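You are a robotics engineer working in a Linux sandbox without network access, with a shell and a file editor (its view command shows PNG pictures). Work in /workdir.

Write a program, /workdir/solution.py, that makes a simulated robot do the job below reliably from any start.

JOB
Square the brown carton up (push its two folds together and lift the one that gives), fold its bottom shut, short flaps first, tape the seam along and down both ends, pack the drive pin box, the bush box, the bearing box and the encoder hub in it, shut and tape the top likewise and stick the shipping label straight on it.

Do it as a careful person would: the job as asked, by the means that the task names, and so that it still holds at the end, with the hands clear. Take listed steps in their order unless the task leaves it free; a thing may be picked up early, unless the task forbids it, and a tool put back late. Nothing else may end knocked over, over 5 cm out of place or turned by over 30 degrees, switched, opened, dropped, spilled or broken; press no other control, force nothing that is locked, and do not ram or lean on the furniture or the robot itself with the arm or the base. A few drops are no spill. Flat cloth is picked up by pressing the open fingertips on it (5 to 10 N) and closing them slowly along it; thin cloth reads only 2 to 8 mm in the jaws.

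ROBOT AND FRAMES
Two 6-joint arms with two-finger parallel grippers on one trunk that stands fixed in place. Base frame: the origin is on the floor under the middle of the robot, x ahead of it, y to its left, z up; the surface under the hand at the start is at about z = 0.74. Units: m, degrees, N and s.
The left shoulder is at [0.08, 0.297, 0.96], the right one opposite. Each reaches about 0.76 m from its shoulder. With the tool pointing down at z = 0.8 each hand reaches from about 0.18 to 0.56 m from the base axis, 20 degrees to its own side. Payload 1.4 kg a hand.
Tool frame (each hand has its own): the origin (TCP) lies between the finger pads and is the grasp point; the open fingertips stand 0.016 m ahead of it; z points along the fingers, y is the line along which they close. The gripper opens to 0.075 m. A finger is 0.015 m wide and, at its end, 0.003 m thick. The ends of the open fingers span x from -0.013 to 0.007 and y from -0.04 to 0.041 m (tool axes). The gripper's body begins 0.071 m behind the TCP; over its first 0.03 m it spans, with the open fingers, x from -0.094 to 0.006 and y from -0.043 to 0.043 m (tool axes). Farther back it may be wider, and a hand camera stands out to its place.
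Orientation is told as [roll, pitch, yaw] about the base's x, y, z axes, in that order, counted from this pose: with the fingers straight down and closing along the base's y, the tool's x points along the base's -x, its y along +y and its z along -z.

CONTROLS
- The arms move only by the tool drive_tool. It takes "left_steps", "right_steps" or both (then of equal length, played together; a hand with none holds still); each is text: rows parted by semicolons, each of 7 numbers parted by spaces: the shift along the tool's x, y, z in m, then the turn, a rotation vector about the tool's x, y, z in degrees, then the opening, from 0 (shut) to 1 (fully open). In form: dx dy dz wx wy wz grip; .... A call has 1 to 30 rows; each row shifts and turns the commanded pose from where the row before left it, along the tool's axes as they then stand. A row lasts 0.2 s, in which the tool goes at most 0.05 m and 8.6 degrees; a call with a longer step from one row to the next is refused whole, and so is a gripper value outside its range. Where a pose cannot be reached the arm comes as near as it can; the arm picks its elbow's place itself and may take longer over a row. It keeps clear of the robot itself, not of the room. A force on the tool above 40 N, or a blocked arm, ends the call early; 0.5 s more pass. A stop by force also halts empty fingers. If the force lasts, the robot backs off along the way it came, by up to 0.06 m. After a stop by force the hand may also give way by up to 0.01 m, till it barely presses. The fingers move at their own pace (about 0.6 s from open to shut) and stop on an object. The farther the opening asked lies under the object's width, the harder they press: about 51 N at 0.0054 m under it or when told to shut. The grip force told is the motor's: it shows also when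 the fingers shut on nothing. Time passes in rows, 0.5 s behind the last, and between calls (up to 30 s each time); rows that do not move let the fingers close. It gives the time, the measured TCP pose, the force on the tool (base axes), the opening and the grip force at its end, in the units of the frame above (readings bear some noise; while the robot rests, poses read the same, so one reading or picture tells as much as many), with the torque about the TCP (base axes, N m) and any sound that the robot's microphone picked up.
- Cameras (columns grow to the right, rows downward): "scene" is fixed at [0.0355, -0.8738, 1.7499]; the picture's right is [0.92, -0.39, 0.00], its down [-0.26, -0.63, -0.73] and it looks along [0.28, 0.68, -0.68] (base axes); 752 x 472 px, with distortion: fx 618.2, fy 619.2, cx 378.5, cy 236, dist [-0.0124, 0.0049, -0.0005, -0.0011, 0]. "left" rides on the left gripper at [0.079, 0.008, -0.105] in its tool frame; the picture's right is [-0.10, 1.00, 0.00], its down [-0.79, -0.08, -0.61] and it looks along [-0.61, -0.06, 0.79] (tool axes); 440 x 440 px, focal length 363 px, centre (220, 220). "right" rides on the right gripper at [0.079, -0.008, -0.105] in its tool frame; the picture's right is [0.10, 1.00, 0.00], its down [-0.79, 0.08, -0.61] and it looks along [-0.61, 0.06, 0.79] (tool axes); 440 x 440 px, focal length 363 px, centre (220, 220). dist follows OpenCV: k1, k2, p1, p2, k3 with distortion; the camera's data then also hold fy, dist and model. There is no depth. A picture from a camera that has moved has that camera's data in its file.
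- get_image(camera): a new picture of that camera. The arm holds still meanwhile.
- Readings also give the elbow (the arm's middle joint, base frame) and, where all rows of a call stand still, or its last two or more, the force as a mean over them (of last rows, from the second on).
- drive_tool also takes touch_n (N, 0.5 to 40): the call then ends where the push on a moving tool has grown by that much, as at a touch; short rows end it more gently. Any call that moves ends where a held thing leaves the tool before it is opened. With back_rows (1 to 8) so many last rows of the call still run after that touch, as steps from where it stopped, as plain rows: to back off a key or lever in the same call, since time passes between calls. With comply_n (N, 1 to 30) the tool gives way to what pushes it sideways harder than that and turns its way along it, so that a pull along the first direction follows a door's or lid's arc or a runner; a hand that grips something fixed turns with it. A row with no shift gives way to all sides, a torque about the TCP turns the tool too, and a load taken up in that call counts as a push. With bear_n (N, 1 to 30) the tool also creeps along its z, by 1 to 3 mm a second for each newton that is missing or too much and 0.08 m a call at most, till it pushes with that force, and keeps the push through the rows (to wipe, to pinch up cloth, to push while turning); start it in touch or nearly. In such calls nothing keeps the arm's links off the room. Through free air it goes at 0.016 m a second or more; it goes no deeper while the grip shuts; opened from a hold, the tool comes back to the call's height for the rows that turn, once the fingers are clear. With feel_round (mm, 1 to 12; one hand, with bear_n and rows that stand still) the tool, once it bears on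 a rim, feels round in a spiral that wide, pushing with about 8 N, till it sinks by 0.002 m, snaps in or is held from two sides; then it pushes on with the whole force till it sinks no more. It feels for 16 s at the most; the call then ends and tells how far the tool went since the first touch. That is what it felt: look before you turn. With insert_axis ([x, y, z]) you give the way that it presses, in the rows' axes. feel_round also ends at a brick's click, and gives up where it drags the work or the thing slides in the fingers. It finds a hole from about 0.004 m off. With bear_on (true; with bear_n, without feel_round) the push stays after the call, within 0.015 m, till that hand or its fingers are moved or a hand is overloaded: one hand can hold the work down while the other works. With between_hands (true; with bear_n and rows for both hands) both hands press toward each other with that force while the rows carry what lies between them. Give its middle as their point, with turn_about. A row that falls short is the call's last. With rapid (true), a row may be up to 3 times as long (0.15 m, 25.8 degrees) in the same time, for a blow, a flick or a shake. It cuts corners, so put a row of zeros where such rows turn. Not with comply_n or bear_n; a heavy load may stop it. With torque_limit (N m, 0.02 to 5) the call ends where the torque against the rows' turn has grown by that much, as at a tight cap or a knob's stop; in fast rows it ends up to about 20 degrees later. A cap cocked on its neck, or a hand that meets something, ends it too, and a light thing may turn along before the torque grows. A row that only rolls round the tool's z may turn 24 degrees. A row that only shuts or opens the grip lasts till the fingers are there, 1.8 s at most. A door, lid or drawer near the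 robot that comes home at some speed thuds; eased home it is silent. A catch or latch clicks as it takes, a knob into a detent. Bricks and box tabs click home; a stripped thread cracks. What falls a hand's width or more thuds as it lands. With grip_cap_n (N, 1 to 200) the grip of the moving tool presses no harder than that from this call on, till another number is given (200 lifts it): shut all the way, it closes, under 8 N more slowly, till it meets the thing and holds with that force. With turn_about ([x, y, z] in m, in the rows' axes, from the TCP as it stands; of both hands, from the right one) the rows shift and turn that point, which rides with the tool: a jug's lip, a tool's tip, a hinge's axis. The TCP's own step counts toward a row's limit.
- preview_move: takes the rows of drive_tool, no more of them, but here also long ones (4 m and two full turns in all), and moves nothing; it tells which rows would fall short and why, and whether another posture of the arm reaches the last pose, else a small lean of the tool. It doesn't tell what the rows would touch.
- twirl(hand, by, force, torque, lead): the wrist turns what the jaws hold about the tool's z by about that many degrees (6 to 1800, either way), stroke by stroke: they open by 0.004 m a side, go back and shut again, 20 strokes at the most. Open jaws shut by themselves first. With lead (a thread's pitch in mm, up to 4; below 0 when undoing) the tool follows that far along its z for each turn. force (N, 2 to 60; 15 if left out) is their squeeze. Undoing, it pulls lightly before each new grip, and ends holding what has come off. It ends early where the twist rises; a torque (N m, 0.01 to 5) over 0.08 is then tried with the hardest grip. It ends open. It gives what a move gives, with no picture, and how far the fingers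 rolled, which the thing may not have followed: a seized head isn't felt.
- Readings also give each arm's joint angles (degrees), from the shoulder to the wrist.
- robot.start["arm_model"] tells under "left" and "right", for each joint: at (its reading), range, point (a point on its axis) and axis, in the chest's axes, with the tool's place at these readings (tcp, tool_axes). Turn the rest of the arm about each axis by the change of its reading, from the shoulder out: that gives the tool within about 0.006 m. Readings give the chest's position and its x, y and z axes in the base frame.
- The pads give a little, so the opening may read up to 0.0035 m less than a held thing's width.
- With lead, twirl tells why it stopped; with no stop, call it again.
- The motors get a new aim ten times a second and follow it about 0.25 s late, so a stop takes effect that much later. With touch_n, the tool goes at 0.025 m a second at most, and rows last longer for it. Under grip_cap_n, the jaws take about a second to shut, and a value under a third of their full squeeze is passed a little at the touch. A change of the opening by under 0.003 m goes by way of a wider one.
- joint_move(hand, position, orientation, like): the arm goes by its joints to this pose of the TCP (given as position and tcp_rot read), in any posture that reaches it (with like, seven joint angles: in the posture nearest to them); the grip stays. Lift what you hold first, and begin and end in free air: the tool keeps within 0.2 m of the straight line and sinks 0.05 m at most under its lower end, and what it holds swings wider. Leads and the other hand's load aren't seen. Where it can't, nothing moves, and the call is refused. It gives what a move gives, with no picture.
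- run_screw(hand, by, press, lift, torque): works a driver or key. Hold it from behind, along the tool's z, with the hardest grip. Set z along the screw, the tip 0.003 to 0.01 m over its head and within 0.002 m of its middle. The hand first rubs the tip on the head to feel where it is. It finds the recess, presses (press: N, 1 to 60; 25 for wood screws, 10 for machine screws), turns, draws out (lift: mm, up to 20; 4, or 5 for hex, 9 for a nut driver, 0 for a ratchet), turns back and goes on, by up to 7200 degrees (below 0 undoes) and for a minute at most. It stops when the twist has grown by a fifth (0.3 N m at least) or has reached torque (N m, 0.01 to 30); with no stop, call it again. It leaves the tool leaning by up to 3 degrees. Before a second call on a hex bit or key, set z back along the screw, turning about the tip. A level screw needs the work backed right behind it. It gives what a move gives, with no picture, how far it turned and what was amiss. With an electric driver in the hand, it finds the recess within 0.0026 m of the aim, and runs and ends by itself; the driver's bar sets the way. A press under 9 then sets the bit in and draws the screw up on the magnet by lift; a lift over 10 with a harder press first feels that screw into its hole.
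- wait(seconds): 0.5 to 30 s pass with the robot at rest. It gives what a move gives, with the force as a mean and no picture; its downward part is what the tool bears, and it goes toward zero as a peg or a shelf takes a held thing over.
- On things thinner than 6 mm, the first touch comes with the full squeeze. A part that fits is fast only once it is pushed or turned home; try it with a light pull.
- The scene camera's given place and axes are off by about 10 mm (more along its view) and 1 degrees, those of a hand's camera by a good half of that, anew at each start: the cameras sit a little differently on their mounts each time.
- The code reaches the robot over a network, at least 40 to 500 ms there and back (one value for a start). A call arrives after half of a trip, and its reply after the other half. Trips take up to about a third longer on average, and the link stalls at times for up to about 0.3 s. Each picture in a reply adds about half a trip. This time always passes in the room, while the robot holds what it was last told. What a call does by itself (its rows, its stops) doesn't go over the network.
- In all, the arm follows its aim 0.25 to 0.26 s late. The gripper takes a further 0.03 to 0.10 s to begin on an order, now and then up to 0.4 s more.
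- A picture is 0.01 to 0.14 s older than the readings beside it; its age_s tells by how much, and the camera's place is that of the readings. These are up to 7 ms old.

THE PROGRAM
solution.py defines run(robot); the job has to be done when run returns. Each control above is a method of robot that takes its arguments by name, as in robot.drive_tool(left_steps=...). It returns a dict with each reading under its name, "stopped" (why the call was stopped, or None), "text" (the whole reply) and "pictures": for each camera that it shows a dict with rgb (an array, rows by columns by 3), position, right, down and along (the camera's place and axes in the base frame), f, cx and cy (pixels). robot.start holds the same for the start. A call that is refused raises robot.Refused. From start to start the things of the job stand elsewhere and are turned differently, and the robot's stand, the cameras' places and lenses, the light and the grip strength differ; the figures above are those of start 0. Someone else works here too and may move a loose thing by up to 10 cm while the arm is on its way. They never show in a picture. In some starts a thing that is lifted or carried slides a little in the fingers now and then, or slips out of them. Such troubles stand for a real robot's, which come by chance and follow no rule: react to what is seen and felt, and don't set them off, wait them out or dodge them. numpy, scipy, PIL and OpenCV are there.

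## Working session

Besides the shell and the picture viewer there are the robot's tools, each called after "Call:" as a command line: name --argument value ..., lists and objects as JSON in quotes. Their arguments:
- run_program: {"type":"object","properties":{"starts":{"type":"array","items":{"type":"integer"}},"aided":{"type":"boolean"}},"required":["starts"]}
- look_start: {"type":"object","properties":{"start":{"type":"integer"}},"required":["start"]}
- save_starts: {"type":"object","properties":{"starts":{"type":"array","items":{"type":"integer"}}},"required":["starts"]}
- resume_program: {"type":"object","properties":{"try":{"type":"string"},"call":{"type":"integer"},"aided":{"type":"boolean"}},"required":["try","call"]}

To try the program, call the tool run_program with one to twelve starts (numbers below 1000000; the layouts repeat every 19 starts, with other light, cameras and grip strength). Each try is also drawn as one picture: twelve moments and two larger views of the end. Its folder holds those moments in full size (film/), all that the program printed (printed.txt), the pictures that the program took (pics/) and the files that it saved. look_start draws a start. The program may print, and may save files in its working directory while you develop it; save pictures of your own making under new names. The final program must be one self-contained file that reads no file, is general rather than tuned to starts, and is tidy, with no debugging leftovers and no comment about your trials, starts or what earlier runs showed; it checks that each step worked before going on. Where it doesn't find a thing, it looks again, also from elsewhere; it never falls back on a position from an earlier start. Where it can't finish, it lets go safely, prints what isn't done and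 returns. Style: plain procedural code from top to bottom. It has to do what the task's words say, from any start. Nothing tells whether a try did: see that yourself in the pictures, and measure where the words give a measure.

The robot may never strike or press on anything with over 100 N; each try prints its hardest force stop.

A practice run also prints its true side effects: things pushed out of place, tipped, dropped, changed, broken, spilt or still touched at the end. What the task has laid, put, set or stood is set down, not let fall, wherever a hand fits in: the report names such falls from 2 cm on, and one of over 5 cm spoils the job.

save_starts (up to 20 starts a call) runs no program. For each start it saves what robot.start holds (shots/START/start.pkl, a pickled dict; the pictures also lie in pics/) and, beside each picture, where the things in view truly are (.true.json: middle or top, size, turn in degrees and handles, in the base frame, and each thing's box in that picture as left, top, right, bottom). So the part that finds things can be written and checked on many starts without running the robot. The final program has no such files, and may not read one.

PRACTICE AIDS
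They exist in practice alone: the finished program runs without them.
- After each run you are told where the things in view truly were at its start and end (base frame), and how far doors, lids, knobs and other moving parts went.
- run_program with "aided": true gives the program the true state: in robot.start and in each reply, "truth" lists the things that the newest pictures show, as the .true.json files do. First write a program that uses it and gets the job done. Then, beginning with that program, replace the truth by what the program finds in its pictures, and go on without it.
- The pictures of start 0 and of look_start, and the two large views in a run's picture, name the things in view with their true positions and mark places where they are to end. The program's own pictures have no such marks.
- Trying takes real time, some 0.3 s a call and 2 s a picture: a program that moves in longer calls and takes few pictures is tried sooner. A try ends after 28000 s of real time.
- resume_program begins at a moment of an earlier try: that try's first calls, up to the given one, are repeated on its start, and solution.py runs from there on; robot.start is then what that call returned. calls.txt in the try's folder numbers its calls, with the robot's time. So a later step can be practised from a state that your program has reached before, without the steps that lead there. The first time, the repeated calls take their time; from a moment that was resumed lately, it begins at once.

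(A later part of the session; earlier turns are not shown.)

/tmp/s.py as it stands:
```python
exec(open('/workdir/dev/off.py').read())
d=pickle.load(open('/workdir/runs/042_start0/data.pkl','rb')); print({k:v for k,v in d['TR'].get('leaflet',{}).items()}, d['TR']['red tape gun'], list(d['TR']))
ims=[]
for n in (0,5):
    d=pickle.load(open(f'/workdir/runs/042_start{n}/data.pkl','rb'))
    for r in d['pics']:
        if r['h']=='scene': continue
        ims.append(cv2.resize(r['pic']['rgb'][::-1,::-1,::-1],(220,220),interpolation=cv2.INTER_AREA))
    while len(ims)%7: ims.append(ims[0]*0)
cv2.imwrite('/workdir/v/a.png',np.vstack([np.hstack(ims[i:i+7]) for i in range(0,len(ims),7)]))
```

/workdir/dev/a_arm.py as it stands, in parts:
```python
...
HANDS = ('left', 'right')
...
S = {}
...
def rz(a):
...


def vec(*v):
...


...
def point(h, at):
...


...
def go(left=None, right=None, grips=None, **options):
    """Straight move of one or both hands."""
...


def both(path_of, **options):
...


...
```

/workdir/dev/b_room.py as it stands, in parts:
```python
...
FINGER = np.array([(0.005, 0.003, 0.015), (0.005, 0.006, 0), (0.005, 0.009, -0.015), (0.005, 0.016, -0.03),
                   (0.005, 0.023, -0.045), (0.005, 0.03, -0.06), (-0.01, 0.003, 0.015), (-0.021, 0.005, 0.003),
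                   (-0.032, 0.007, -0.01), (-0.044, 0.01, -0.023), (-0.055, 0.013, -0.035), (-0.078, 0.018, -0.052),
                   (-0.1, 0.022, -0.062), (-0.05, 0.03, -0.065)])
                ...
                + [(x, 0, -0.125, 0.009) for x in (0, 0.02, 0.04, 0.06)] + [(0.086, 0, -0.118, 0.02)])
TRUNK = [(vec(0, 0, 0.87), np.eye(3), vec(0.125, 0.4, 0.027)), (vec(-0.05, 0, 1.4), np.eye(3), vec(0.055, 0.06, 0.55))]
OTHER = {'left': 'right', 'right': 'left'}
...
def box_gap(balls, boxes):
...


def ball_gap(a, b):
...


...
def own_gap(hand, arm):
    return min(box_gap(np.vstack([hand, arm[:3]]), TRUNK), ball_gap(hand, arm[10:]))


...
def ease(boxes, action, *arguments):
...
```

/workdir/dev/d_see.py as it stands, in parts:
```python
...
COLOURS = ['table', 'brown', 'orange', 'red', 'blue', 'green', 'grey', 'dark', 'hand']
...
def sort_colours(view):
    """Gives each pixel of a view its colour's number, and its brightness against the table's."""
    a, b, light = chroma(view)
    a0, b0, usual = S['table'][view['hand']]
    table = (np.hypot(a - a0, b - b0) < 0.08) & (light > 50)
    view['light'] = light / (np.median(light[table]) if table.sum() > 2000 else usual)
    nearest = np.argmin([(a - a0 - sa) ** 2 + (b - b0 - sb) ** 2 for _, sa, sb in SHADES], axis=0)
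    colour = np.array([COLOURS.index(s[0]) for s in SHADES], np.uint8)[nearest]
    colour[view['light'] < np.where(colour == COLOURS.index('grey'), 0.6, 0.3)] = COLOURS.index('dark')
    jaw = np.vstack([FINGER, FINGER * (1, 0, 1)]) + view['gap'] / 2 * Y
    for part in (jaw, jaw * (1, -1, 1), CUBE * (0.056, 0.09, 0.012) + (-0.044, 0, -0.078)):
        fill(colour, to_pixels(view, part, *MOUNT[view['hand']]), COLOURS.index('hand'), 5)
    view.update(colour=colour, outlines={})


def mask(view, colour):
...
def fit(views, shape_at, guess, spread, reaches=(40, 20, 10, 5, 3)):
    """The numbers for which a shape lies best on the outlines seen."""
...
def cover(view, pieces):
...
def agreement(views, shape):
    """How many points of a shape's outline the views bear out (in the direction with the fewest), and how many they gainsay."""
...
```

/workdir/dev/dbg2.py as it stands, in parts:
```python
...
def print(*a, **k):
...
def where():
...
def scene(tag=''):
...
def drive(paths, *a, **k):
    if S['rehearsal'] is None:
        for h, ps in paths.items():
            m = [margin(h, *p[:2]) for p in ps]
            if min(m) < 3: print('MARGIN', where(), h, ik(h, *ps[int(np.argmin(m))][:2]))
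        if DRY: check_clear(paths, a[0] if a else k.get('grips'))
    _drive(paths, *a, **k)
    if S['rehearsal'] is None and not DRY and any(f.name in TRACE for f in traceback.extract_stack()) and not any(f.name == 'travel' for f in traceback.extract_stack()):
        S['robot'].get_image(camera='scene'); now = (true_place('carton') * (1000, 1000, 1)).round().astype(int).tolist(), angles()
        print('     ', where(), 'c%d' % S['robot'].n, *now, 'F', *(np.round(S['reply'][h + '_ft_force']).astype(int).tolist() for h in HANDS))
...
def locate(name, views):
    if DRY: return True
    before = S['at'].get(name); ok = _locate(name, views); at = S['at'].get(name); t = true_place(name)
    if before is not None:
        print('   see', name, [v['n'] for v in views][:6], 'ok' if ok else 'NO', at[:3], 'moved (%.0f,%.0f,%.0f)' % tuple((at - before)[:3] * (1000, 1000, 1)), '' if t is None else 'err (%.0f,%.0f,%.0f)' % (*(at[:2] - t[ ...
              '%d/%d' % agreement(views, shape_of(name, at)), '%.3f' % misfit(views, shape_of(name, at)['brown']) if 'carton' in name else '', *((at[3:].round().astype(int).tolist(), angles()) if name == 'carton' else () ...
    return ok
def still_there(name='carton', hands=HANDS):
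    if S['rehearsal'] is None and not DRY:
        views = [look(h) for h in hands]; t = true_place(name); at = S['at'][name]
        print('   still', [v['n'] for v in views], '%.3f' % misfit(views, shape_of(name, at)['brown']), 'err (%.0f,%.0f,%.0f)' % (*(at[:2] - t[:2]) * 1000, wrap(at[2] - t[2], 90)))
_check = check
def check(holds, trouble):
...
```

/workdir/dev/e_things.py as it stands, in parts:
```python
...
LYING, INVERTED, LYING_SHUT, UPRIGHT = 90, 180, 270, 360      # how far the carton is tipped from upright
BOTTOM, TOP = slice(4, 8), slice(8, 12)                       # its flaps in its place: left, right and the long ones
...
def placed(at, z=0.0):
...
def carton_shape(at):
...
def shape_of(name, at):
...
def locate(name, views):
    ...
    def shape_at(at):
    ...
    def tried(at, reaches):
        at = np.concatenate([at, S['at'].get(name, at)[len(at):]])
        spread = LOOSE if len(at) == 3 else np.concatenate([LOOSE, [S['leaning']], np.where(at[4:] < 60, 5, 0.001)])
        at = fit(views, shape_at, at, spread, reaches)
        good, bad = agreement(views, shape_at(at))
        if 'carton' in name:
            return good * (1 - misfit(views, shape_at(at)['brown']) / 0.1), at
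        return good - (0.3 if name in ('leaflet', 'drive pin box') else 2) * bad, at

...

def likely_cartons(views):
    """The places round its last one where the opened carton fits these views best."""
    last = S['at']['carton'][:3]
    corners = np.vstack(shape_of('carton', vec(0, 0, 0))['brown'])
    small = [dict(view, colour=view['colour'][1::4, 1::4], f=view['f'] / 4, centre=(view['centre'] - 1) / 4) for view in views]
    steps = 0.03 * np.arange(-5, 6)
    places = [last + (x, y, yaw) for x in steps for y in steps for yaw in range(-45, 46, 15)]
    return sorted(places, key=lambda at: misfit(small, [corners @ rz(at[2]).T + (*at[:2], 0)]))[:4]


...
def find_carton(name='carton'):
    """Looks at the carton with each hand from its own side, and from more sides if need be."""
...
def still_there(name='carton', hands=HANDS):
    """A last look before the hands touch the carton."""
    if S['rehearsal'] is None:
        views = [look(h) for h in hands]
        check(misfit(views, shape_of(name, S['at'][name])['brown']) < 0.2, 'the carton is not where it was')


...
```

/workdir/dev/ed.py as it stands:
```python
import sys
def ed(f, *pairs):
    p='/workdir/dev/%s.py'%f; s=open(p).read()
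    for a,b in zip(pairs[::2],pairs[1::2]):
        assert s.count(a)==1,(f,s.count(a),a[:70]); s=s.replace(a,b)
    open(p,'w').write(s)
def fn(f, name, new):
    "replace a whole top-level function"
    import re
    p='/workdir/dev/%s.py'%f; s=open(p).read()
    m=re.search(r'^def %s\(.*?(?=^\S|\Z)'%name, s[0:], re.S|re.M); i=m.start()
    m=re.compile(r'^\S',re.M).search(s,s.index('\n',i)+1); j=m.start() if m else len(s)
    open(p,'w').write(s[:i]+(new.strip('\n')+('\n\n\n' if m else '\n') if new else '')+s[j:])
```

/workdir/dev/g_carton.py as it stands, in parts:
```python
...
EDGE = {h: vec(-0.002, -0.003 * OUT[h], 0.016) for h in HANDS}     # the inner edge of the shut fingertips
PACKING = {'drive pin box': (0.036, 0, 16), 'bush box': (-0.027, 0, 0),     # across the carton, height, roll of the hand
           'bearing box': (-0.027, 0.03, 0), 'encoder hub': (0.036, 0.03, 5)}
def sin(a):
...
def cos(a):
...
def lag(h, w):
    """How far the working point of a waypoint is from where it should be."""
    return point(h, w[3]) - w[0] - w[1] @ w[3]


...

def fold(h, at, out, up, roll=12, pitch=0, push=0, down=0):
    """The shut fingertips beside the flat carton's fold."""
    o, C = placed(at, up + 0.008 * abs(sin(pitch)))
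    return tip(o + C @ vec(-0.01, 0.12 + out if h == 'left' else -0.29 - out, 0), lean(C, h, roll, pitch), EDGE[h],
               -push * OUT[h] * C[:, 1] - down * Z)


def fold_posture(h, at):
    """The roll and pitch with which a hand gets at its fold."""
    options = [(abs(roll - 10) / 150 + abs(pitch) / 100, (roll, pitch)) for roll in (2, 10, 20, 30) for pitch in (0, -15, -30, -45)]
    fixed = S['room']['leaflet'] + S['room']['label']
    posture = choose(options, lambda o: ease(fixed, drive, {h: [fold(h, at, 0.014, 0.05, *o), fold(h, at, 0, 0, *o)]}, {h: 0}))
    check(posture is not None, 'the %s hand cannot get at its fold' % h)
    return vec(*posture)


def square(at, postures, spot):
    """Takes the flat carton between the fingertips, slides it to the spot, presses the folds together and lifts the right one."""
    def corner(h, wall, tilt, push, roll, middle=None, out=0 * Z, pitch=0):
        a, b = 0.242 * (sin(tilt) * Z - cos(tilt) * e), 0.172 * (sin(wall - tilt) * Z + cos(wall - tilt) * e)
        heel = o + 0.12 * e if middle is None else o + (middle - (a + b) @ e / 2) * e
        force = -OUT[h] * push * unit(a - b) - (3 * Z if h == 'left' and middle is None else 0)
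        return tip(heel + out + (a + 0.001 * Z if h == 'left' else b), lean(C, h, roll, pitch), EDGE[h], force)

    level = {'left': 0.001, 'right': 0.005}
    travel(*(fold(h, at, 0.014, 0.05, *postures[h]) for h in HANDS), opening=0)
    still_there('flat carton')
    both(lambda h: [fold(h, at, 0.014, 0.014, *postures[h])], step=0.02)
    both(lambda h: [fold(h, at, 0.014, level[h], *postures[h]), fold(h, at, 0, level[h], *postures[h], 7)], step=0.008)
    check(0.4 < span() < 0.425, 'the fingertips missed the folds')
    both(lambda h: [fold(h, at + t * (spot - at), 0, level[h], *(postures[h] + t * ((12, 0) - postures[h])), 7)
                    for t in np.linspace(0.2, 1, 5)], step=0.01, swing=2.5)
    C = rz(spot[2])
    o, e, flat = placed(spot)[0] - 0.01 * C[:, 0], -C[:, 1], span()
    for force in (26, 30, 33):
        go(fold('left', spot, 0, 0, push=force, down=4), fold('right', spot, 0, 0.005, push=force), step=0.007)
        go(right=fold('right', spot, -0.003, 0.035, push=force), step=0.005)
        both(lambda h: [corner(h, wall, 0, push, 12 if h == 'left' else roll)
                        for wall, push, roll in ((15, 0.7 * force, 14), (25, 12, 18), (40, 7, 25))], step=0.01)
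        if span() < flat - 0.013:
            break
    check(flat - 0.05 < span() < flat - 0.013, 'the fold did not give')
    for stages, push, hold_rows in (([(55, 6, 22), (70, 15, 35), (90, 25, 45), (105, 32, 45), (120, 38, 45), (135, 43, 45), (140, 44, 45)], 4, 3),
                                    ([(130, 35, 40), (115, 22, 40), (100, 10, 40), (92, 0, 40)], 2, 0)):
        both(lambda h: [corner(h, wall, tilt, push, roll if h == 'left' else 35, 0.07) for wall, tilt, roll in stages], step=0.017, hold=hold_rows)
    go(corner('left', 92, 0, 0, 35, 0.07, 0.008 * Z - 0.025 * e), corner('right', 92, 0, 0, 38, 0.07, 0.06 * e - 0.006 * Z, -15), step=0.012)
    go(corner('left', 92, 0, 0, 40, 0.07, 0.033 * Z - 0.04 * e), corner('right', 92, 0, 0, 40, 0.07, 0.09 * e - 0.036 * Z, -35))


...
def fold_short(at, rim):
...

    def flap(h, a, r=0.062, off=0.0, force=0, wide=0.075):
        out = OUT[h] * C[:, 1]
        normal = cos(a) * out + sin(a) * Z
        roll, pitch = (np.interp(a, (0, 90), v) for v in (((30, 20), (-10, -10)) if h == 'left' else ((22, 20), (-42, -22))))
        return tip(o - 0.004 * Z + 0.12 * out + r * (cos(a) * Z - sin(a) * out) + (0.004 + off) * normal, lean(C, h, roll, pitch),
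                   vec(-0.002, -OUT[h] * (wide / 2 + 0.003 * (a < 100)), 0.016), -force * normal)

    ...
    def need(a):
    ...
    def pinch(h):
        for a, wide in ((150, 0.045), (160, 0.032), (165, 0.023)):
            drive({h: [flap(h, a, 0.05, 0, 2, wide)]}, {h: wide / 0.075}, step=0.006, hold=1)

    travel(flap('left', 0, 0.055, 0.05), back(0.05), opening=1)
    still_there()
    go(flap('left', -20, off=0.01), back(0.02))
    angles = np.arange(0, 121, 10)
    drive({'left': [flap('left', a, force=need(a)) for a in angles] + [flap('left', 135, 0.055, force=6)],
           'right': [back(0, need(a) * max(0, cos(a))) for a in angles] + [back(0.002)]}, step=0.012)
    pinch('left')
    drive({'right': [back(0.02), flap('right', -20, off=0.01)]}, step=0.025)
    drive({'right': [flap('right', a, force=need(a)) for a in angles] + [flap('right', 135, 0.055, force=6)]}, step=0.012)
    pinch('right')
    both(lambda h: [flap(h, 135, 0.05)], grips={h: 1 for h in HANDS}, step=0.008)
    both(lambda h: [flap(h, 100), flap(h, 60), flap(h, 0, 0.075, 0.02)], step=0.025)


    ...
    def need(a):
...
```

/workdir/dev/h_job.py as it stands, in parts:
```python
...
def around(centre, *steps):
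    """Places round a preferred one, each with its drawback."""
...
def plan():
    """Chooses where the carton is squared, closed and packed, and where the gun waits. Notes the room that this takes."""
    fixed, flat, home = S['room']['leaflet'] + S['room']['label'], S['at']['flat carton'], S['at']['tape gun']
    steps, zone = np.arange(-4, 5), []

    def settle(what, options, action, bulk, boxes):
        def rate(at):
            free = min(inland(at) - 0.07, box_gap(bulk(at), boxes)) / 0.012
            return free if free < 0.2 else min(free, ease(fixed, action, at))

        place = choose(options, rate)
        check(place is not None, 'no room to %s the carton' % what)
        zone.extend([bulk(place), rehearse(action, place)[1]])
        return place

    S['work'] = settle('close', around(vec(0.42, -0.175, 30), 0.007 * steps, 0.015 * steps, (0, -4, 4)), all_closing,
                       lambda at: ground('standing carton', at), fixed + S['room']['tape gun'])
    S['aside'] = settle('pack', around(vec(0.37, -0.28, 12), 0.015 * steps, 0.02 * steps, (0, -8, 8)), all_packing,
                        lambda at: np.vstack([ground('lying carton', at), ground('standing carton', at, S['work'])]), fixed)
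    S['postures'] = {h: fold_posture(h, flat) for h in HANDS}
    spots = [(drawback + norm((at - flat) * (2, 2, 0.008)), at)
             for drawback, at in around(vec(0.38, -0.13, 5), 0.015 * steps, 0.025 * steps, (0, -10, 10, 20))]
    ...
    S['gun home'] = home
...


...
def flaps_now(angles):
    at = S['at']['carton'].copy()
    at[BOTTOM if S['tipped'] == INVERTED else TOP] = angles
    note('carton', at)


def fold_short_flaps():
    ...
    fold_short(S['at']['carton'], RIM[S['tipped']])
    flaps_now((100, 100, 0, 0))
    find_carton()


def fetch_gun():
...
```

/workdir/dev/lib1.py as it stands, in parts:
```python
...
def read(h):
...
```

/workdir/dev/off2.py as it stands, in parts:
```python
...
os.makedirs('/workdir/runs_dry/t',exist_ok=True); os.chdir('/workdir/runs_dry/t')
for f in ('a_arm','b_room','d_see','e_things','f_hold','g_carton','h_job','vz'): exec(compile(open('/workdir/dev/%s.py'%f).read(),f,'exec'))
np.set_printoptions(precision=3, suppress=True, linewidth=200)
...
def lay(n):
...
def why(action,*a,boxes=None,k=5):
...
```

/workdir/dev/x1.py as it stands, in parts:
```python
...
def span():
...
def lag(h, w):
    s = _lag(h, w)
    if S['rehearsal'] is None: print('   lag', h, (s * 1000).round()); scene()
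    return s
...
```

View /workdir/v/a.png

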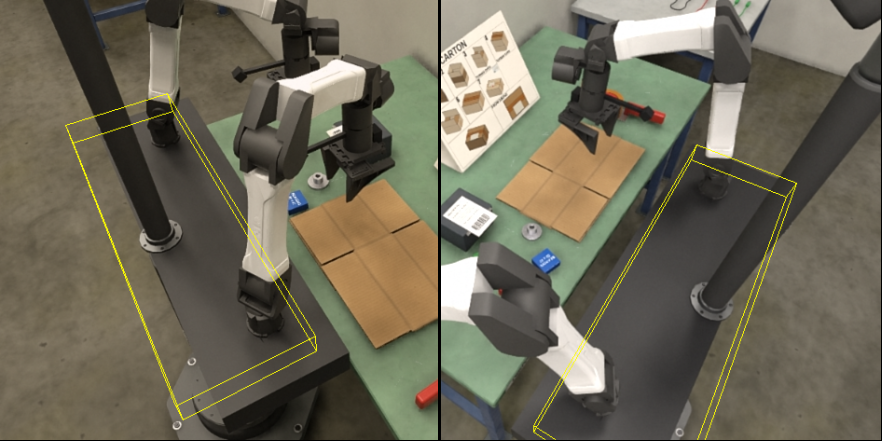

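```bash
cd /workdir; python3 - <<'Q'
exec(open('/workdir/dev/ed.py').read())
ed('b_room', "(vec(0, 0, 0.87), np.eye(3), vec(0.125, 0.4, 0.027))", "(vec(0.03, 0, 0.868), np.eye(3), vec(0.131, 0.46, 0.033))")
ed('d_see', """    jaw = np.vstack([FINGER, FINGER * (1, 0, 1)]) + view['gap'] / 2 * Y
""", """    _, patches, stats, _ = cv2.connectedComponentsWithStats((colour == COLOURS.index('brown')).astype(np.uint8), connectivity=4)
    colour[(patches > 0) & (stats[patches, cv2.CC_STAT_AREA] < 1500)] = COLOURS.index('dark')
    jaw = np.vstack([FINGER, FINGER * (1, 0, 1)]) + view['gap'] / 2 * Y
""")
fn('d_see','misfit','''
def misfit(views, shape):
    """The pixels that tell against a brown shape, as a share of all that it covers or that have its colour."""
    wrong, counted = 0, 2000
    for view in views:
        covered = cover(view, shape['brown'])
        away = cv2.distanceTransform(1 - covered, cv2.DIST_L1, 3)
        bare = (cv2.erode(covered, np.ones((5, 5))) > 0) & (mask(view, 'table') | mask(view, 'grey'))
        own = mask(view, 'brown') & (away < 80)
        wrong += bare.sum() + (own & (away > 3)).sum()
        counted += bare.sum() + own.sum()
    return wrong / counted
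''')
ed('e_things', """        at = fit(views, shape_at, at, spread, reaches)
""", """        at = fit(views, shape_at, at, spread, reaches)
        if name == 'carton':
            at = fit(views, shape_at, with_flaps_as_seen(views, at), spread, (8, 4, 3))
""", "misfit(views, shape_at(at)['brown']) / 0.1)", "misfit(views, shape_at(at)) / 0.07)",
"misfit(small, [corners @ rz(at[2]).T + (*at[:2], 0)])", "misfit(small, {'brown': [corners @ rz(at[2]).T + (*at[:2], 0)]})",
"shape_of(name, S['at'][name])['brown']) < 0.2", "shape_of(name, S['at'][name])) < 0.2",
"def likely_cartons(", '''def upper_flaps():
    return BOTTOM if S['tipped'] == INVERTED else TOP


def with_flaps_as_seen(views, at):
    """A flap is taken to be as it was left, unless the views tell otherwise."""
    numbers = np.arange(len(at))
    for i in numbers[upper_flaps()]:
        options = [np.where(numbers == i, angle, at) for angle in (at[i], 0, 25, 50, 100 if i % 4 < 2 else 90)]
        at = options[np.argmin([misfit(views, carton_shape(o)) + 0.005 * (k > 0) for k, o in enumerate(options)])]
    return at


def likely_cartons(''')
ed('h_job', "at[BOTTOM if S['tipped'] == INVERTED else TOP] = angles", "at[upper_flaps()] = angles",
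"""    flaps_now((100, 100, 0, 0))
    find_carton()
""", """    flaps_now((100, 100, 0, 0))
    find_carton()
    check(S['at']['carton'][upper_flaps()][:2].min() > 60, 'a short flap does not stay down')
""")
ed('g_carton', """    return point(h, w[3]) - w[0] - w[1] @ w[3]
""", """    return point(h, w[3]) - w[0] - w[1] @ w[3] if S['rehearsal'] is None else 0 * Z
""", """(postures[h] + t * ((12, 0) - postures[h])), 7)
                    for t in np.linspace(0.2, 1, 5)], step=0.01, swing=2.5)
""", """(postures[h] + t * ((ROLL[h], 0) - postures[h])), 7)
                    for t in np.linspace(0.2, 1, 5)], step=0.01, swing=2.5)
""", """    o, e, flat = placed(spot)[0] - 0.01 * C[:, 0], -C[:, 1], span()
    for force in (26, 30, 33):
        go(fold('left', spot, 0, 0, push=force, down=4), fold('right', spot, 0, 0.005, push=force), step=0.007)
        go(right=fold('right', spot, -0.003, 0.035, push=force), step=0.005)
        both(lambda h: [corner(h, wall, 0, push, 12 if h == 'left' else roll)
                        for wall, push, roll in ((15, 0.7 * force, 14), (25, 12, 18), (40, 7, 25))], step=0.01)
""", """    e, flat = -C[:, 1], span()
    spot = spot + sum(lag(h, fold(h, spot, 0, level[h], ROLL[h])) for h in HANDS) @ e / 2 * e
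    o = placed(spot)[0] - 0.01 * C[:, 0]
    for force, height in ((21, 0.009), (25, 0.0075), (25, 0.0105), (26, 0.006)):
        meet_creases(spot, height)
        go(fold('left', spot, 0, 0.003, ROLL['left'], 0, force, 4), fold('right', spot, 0, height, ROLL['right'], 0, force), step=0.007)
        go(right=fold('right', spot, -0.003, 0.037, ROLL['right'], 0, force), step=0.005)
        both(lambda h: [corner(h, wall, 0, push, ROLL[h]) for wall, push in ((15, 0.7 * force), (25, 12), (40, 7))], step=0.01)
""", "([(55, 6, 22),", "([(55, 6, 27),", "def fold(h, at, out, up, roll=12, pitch=0,", "def fold(h, at, out, up, roll, pitch=0,",
"level = {'left': 0.001, 'right': 0.005}", "level = {'left': 0.003, 'right': 0.007}",
"PACKING = {", "ROLL = {'left': 22, 'right': 35}                                    # how the hands lean when they press the folds\nPACKING = {",
"options = [(abs(roll - 10) / 150", "options = [(abs(roll - 20) / 150", "for roll in (2, 10, 20, 30)", "for roll in (2, 10, 20, 30, 40)",
"def square(", '''def meet_creases(spot, height):
    """The folds give only if they are pressed right on their creases. The right hand feels the table to get that height."""
    def right(out, up, push=0, down=0):
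        return fold('right', spot, out, up, ROLL['right'], 0, push, down)

    go(fold('left', spot, 0.002, 0.003, ROLL['left']), right(0.004, 0.008), step=0.015)
    touch = right(0.014, 0.006 * sin(ROLL['right']), down=4)
    drive({'right': [right(0.014, 0.008), touch]}, step=0.005)
    up = height = height + np.clip(lag('right', touch)[2], -0.005, 0.005)
    for out in (0.01, 0.006, 0.003):
        go(right=right(out, up), step=0.005)
        up -= 0.8 * lag('right', right(out, height))[2]
    go(fold('left', spot, 0, 0.003, ROLL['left'], 0, 4, 1), right(0, up, 4), step=0.004)


def square(''',
"def flap(h, a, r=0.062, off=0.0, force=0, wide=0.075):", "def flap(h, a, r=0.062, off=0.0, force=0, wide=0.075, brace=0):",
"(a < 100)), 0.016), -force * normal)", "(a < 100)), 0.016), -force * normal - brace * out)",
"""        for a, wide in ((150, 0.045), (160, 0.032), (165, 0.023)):
            drive({h: [flap(h, a, 0.05, 0, 2, wide)]}""", """        for a, force, wide in ((150, 2, 0.045), (160, 1, 0.032), (165, 0, 0.023)):
            drive({h: [flap(h, a, 0.05, 0, force, wide)]}""",
"""    drive({'right': [flap('right', a, force=need(a)) for a in angles] + [flap('right', 135, 0.055, force=6)]}, step=0.012)
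""", """    drive({'right': [flap('right', a, force=need(a)) for a in angles] + [flap('right', 135, 0.055, force=6)],
           'left': [flap('left', 165, 0.05, 0, 0, 0.023, need(a) * cos(a)) for a in (*angles, 100)]}, step=0.012)
""")
ed('dbg2', "'%.3f' % misfit(views, shape_of(name, at)['brown']) if", "'%.3f' % misfit(views, shape_of(name, at)) if", "'%.3f' % misfit(views, shape_of(name, at)['brown']), 'err", "'%.3f' % misfit(views, shape_of(name, at)), 'err")
ed('x1', """    if S['rehearsal'] is None: print('   lag', h, (s * 1000).round()); scene()""", """    if S['rehearsal'] is None: print('   lag', h, (s * 1000).round(1))""")
ed('dbg2', "and not any(f.name == 'travel' for", "and not any(f.name in ('travel', 'meet_creases') for")
Q
cat > dev/k5.py <<'Q'
exec(open('/workdir/dev/off2.py').read())
for ks in ((57,58),(61,62),(65,66),(69,70),(73,74),(95,96),(117,118)):
    V=[view(45,6,k) for k in ks]; name='flat carton' if ks[0]<60 else 'carton'; t=time.time()
    if ks[0]==95: S['at']['carton'][:3]+=(.08,-.06,15)
    print(ks,locate(name,V),S['at'][name].round(3),'%.3f'%misfit(V,shape_of(name,S['at'][name])),agreement(V,shape_of(name,S['at'][name])),'%.1fs'%(time.time()-t))
Q
OMP_NUM_THREADS=1 timeout 200 python3 dev/k5.py; ./B dev/dbg2.py dev/x1.py; time ./DD 16 6 12 10
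```

```text
(57, 58) True [ 0.384 -0.246 14.243] 0.002 (np.float64(236.42048058594133), np.int64(80)) 0.1s
(61, 62) True [ 0.323 -0.276 -5.002 76.545 -2.988 -0.75  -2.659 -2.096 -1.163  0.     0.    -1.291] 0.016 (np.float64(271.5444124261811), np.int64(14)) 0.4s
(65, 66) True [ 0.419 -0.176 32.345 85.29   0.185  2.733  0.466 -0.881 -2.328 -0.313 -0.897  1.657] 0.022 (np.float64(293.4345493589926), np.int64(27)) 0.4s
(69, 70) True [  0.405  -0.148  39.749  88.016 100.      0.     -0.084  -0.708  -0.629  -0.128   0.01    2.702] 0.018 (np.float64(236.63390602497697), np.int64(12)) 0.4s
(73, 74) True [  0.424  -0.174  31.221  88.192 100.      0.     -1.27   -0.909  -0.32   -0.713  -1.782   0.927] 0.027 (np.float64(299.9628334012404), np.int64(23)) 0.5s
(95, 96) True [  0.421  -0.185  31.066  88.031 100.      0.      0.784   0.503   0.261  -1.492   1.455  -0.933] 0.024 (np.float64(325.0542295948833), np.int64(33)) 2.3s
(117, 118) True [  0.418  -0.195  30.397  87.929 100.      0.      1.825   0.595   1.298  -1.135   2.55   -0.774] 0.025 (np.float64(324.6401837087347), np.int64(32)) 0.4s
16 PLAN 56s work [ 0.441 -0.175 30.   ] aside [ 0.385 -0.3   12.   ] spot [ 0.35 -0.13  5.  ] park [ 0.35 -0.65 35.  ] flat [ 0.375 -0.115  0.   ] clear ['bearing box']
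HIT run_tape:1490 {'arms': 0}
HIT run_tape:1493 {'arms': -3}
6 PLAN 61s work [ 0.434 -0.175 30.   ] aside [ 0.385 -0.28  12.   ] spot [ 0.335 -0.18  -5.   ] park [ 0.38 -0.68 25.  ] flat [ 0.384 -0.249 14.   ] clear ['bearing box', 'encoder hub']
MARGIN withdraw:1652 left [13.232 17.645 71.69  85.796 51.273  3.649]
12 make room: no room to close the carton
Not done: make room; square the carton up; turn its bottom up; fold the short bottom flaps; shut and tape the bottom; lay the carton on its side; stand it upright; pack the drive pin box; pack the bush box; pack the bearing box; pEND t10 cpu37
10 make room: no room to square the carton
Not done: make room; square the carton up; turn its bottom up; fold the short bottom flaps; shut and tape the bottom; lay the carton on its side; stand it upright; pack the drive pin box; pack the bush box; pack the bearing box; pEND t10 cpu62
real	2m22.781s
user	4m12.372s
sys	0m1.116s
```

```bash
cd /workdir; cat > dev/k7.py <<'Q'
exec(open('/workdir/dev/off2.py').read())
lay(16); S['tippings']=[90]
og=own_gap
def own_gap(hand,arm):
    g=og(hand,arm)
    if g<.008 and SHOW:
        b=np.vstack([hand,arm[:3]]); gs=[box_gap(x[None],TRUNK) for x in b]; k=int(np.argmin(gs)); loc=[f.name+':%d'%f.lineno for f in traceback.extract_stack() if f.filename=='g_carton'][:1]
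        OUTP[loc[0]]=min(OUTP.get(loc[0],(9,)),(round(g,3),round(gs[k],3),k,len(hand),b[k].round(3).tolist()))
    return g
SHOW=1; OUTP={}
print(why(all_closing,vec(.42,-.175,30),k=12)); print(OUTP); OUTP={}
S['work']=vec(.42,-.175,30); print(why(all_packing,vec(.37,-.28,12),k=8)); print(OUTP); SHOW=0
lay(10); S['work']=vec(.42,-.175,30); flat=S['at']['flat carton']; print(flat,S['at']['label'],S['at']['leaflet']); S['postures']={h:fold_posture(h,flat) for h in HANDS}; print(S['postures'])
for spot in ((.32,-.2,-5),(.335,-.23,-5),(.32,-.23,-15),(.35,-.25,5)): print(spot,why(all_opening,vec(*spot)))
Q
OMP_NUM_THREADS=1 timeout 200 python3 dev/k7.py; grep -n "" dev/g_carton.py | sed -n '/def fold_long/,/def packing/p' | grep -n "travel\|go(" | cut -c1-130 | head -14
```

```text
-0.69 run_tape:252 r self | -0.66 fold_long:198 r self | -0.66 fold_long:201 r self | -0.57 run_tape:253 r self | 0.79 fold_long:199 r self
{'fold_long:198': (np.float64(-0.008), np.float64(-0.008), 77, 78, [0.173, -0.295, 0.895, 0.02]), 'fold_long:201': (np.float64(-0.008), np.float64(-0.008), 77, 78, [0.173, -0.295, 0.895, 0.02]), 'run_tape:252': (np.float64(-0.008), np.float64(-0.008), 77, 198, [0.172, -0.014, 0.905, 0.02]), 'run_tape:253': (np.float64(-0.007), np.float64(-0.007), 77, 198, [0.172, -0.013, 0.909, 0.02])}
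0.22 carry_carton:124 l self | 0.57 carry_carton:125 l self
{'carry_carton:124': (np.float64(0.003), np.float64(0.003), 72, 78, [0.188, -0.021, 0.922, 0.031]), 'carry_carton:125': (np.float64(0.007), np.float64(0.007), 72, 78, [0.193, -0.045, 0.922, 0.031])}
[ 0.414 -0.123 -9.   ] [0.49 0.08 0.  ] [ 0.747 -0.28  -0.179]
{'left': array([  2., -15.]), 'right': array([20.,  0.])}
(0.32, -0.2, -5) -0.29 square:82 l label | -0.11 square:81 l label | 0.91 square:101 r J4=79 z0.92 | 0.93 square:100 r J4=79 z0.91 | 0.98 square:79 l label
(0.335, -0.23, -5) -0.29 square:82 l label | -0.11 square:81 l label | 0.47 square:100 r J4=83 z0.91 | 0.47 square:101 r J4=83 z0.92 | 0.81 square:94 r J4=80 z0.86
(0.32, -0.23, -15) -0.29 square:82 l label | -0.11 square:81 l label | 0.69 carry_carton:128 r self | 0.8 carry_carton:125 r self | 0.98 square:79 l label
(0.35, -0.25, 5) -9 meet_creases:62 r unreach | -9 meet_creases:65 r unreach | -1.11 square:100 r J4=99 z0.88 | -1.08 meet_creases:65 r J4=99 z0.76 | -1.0 square:101 r J4=98 z0.92
25:196:    travel(shifted(flap('left', 0, 0.03), 0.11 * d), shifted(back(0.03), 0.04 * Z - 0.2 * d), opening=1)
27:198:    go(flap('left', 0, 0.021), back(0.02))
30:201:    go(right=back(0.02))
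31:202:    go(right=flap('right', 0, 0.025), grips={'right': 0}, step=0.025)
35:206:    go(left=straddle(0.06, 0.01, 4), step=0.008, swing=4)
36:207:    go(left=straddle(0.03, 0.008, 4), step=0.01)
37:208:    go(left=straddle(0, 0.008, 2), grips={'left': 0.6}, step=0.01)
38:209:    go(left=straddle(0, 0.002, 16), step=0.006)
63:234:    travel(right=gun(-0.2, -0.02, 86))
64:235:    go(right=gun(-0.155, -0.06, 86), step=0.02)
69:240:    go(left=shifted(S['goal']['left'], 0.025 * Z), step=0.015)
70:241:    go(left=steady(0.03), grips={'left': 0})
71:242:    go(left=steady(0.003, 12), step=0.01)
84:255:    go(left=steady(0.035), step=0.015)
```

```bash
cd /workdir; sed -n '79,83p' dev/g_carton.py | cut -c1-100; python3 - <<'Q'
exec(open('/workdir/dev/ed.py').read())
ed('b_room', "vec(0.131, 0.46, 0.033)", "vec(0.12, 0.46, 0.033)", "TRUNK), ball_gap(hand, arm[10:]))", "TRUNK), box_gap(hand[:4 * len(FINGER)], TRUNK) - 0.012, ball_gap(hand, arm[10:]))")
ed('g_carton', "(postures[h] + t * ((ROLL[h], 0) - postures[h]))", "(postures[h] + t ** 3 * ((ROLL[h], 0) - postures[h]))",
 "[fold(h, at, 0.014, 0.05, *o), fold(h, at, 0, 0, *o)]", "[fold(h, at, 0.014, 0.05, *o), fold(h, at, 0.014, 0.003, *o)]")
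ed('h_job', "around(vec(0.42, -0.175, 30)", "around(vec(0.428, -0.175, 30)", "around(vec(0.37, -0.28, 12)", "around(vec(0.38, -0.28, 12)")
Q
cat > dev/k7.py <<'Q'
exec(open('/workdir/dev/off2.py').read())
lay(10); S['work']=vec(.428,-.175,30); flat=S['at']['flat carton']
print(why(all_closing,S['work'])); print(why(all_packing,vec(.38,-.28,12)))
for roll in (-6,2,10):
  print(roll,[round(ease(S['room']['label'], drive, {'left':[fold('left', flat, 0.014, 0.05, roll,p), fold('left', flat, 0.014, .003, roll,p)]},{'left':0}),2) for p in (15,0,-15,-30,-45)])
S['postures']={h:fold_posture(h,flat) for h in HANDS}; print(S['postures'])
for spot in ((.32,-.2,-5),(.335,-.2,-5),(.35,-.18,-5)): print(spot,why(all_opening,vec(*spot)))
lay(12); print(S['at']['leaflet'],S['at']['label'],S['at']['tape gun'],why(all_closing,vec(.428,-.175,30)))
Q
OMP_NUM_THREADS=1 timeout 200 python3 dev/k7.py
```

```text
    travel(*(fold(h, at, 0.014, 0.05, *postures[h]) for h in HANDS), opening=0)
    still_there('flat carton')
    both(lambda h: [fold(h, at, 0.014, 0.014, *postures[h])], step=0.02)
    both(lambda h: [fold(h, at, 0.014, level[h], *postures[h]), fold(h, at, 0, level[h], *postures[h
    check(0.4 < span() < 0.425, 'the fingertips missed the folds')
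0.85 run_tape:252 r self | 0.88 run_tape:253 r self | 0.93 fold_long:198 r self | 0.93 fold_long:201 r self

-6 [-9, np.float64(0.48), np.float64(0.29), np.float64(0.88), 1]
2 [-9, np.float64(-0.26), np.float64(-0.29), np.float64(0.66), 1]
10 [-9, np.float64(-0.81), np.float64(-0.84), np.float64(0.43), np.float64(0.6)]
{'left': array([  2., -45.]), 'right': array([20.,  0.])}
(0.32, -0.2, -5) 0.91 square:101 r J4=79 z0.92 | 0.93 square:100 r J4=79 z0.91
(0.335, -0.2, -5) 0.89 square:100 r J4=79 z0.91 | 0.94 square:101 r J4=79 z0.92
(0.35, -0.18, -5) 0.69 square:94 l label | 0.73 meet_creases:60 l label | 0.85 square:84 l label | 0.85 meet_creases:67 l label | 0.85 square:92 l label
[ 0.671 -0.336 -3.427] [ 0.461  0.068 -1.   ] [ 0.343 -0.575 24.   ] 0.52 fold_short:157 r leaflet | 0.85 run_tape:252 r self | 0.88 run_tape:253 r self | 0.93 fold_long:198 r self | 0.93 fold_long:201 r self
```

```bash
cd /workdir; ./B dev/dbg2.py dev/x1.py; ./DD 12 10
```

```text
12 PLAN 38s work [ 0.428 -0.175 30.   ] aside [ 0.38 -0.28 12.  ] spot [ 0.32  -0.155  5.   ] park [ 0.29 -0.65 35.  ] flat [ 0.286 -0.189  1.   ] clear []
pack: the left hand cannot get at the bearing box
Not done: pack the bearing box; pack the encoder hub; bring the carton back; fold the short top flaps; shut and tape the top; stick the label on; put the tape gun back
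10 PLAN 19s work [ 0.428 -0.175 30.   ] aside [ 0.38 -0.28 12.  ] spot [ 0.335 -0.13   5.   ] park [ 0.35 -0.65 35.  ] flat [ 0.414 -0.123 -9.   ] clear []
MARGIN withdraw:1652 left [13.461 16.151 73.657 85.141 51.293  3.94 ]
```

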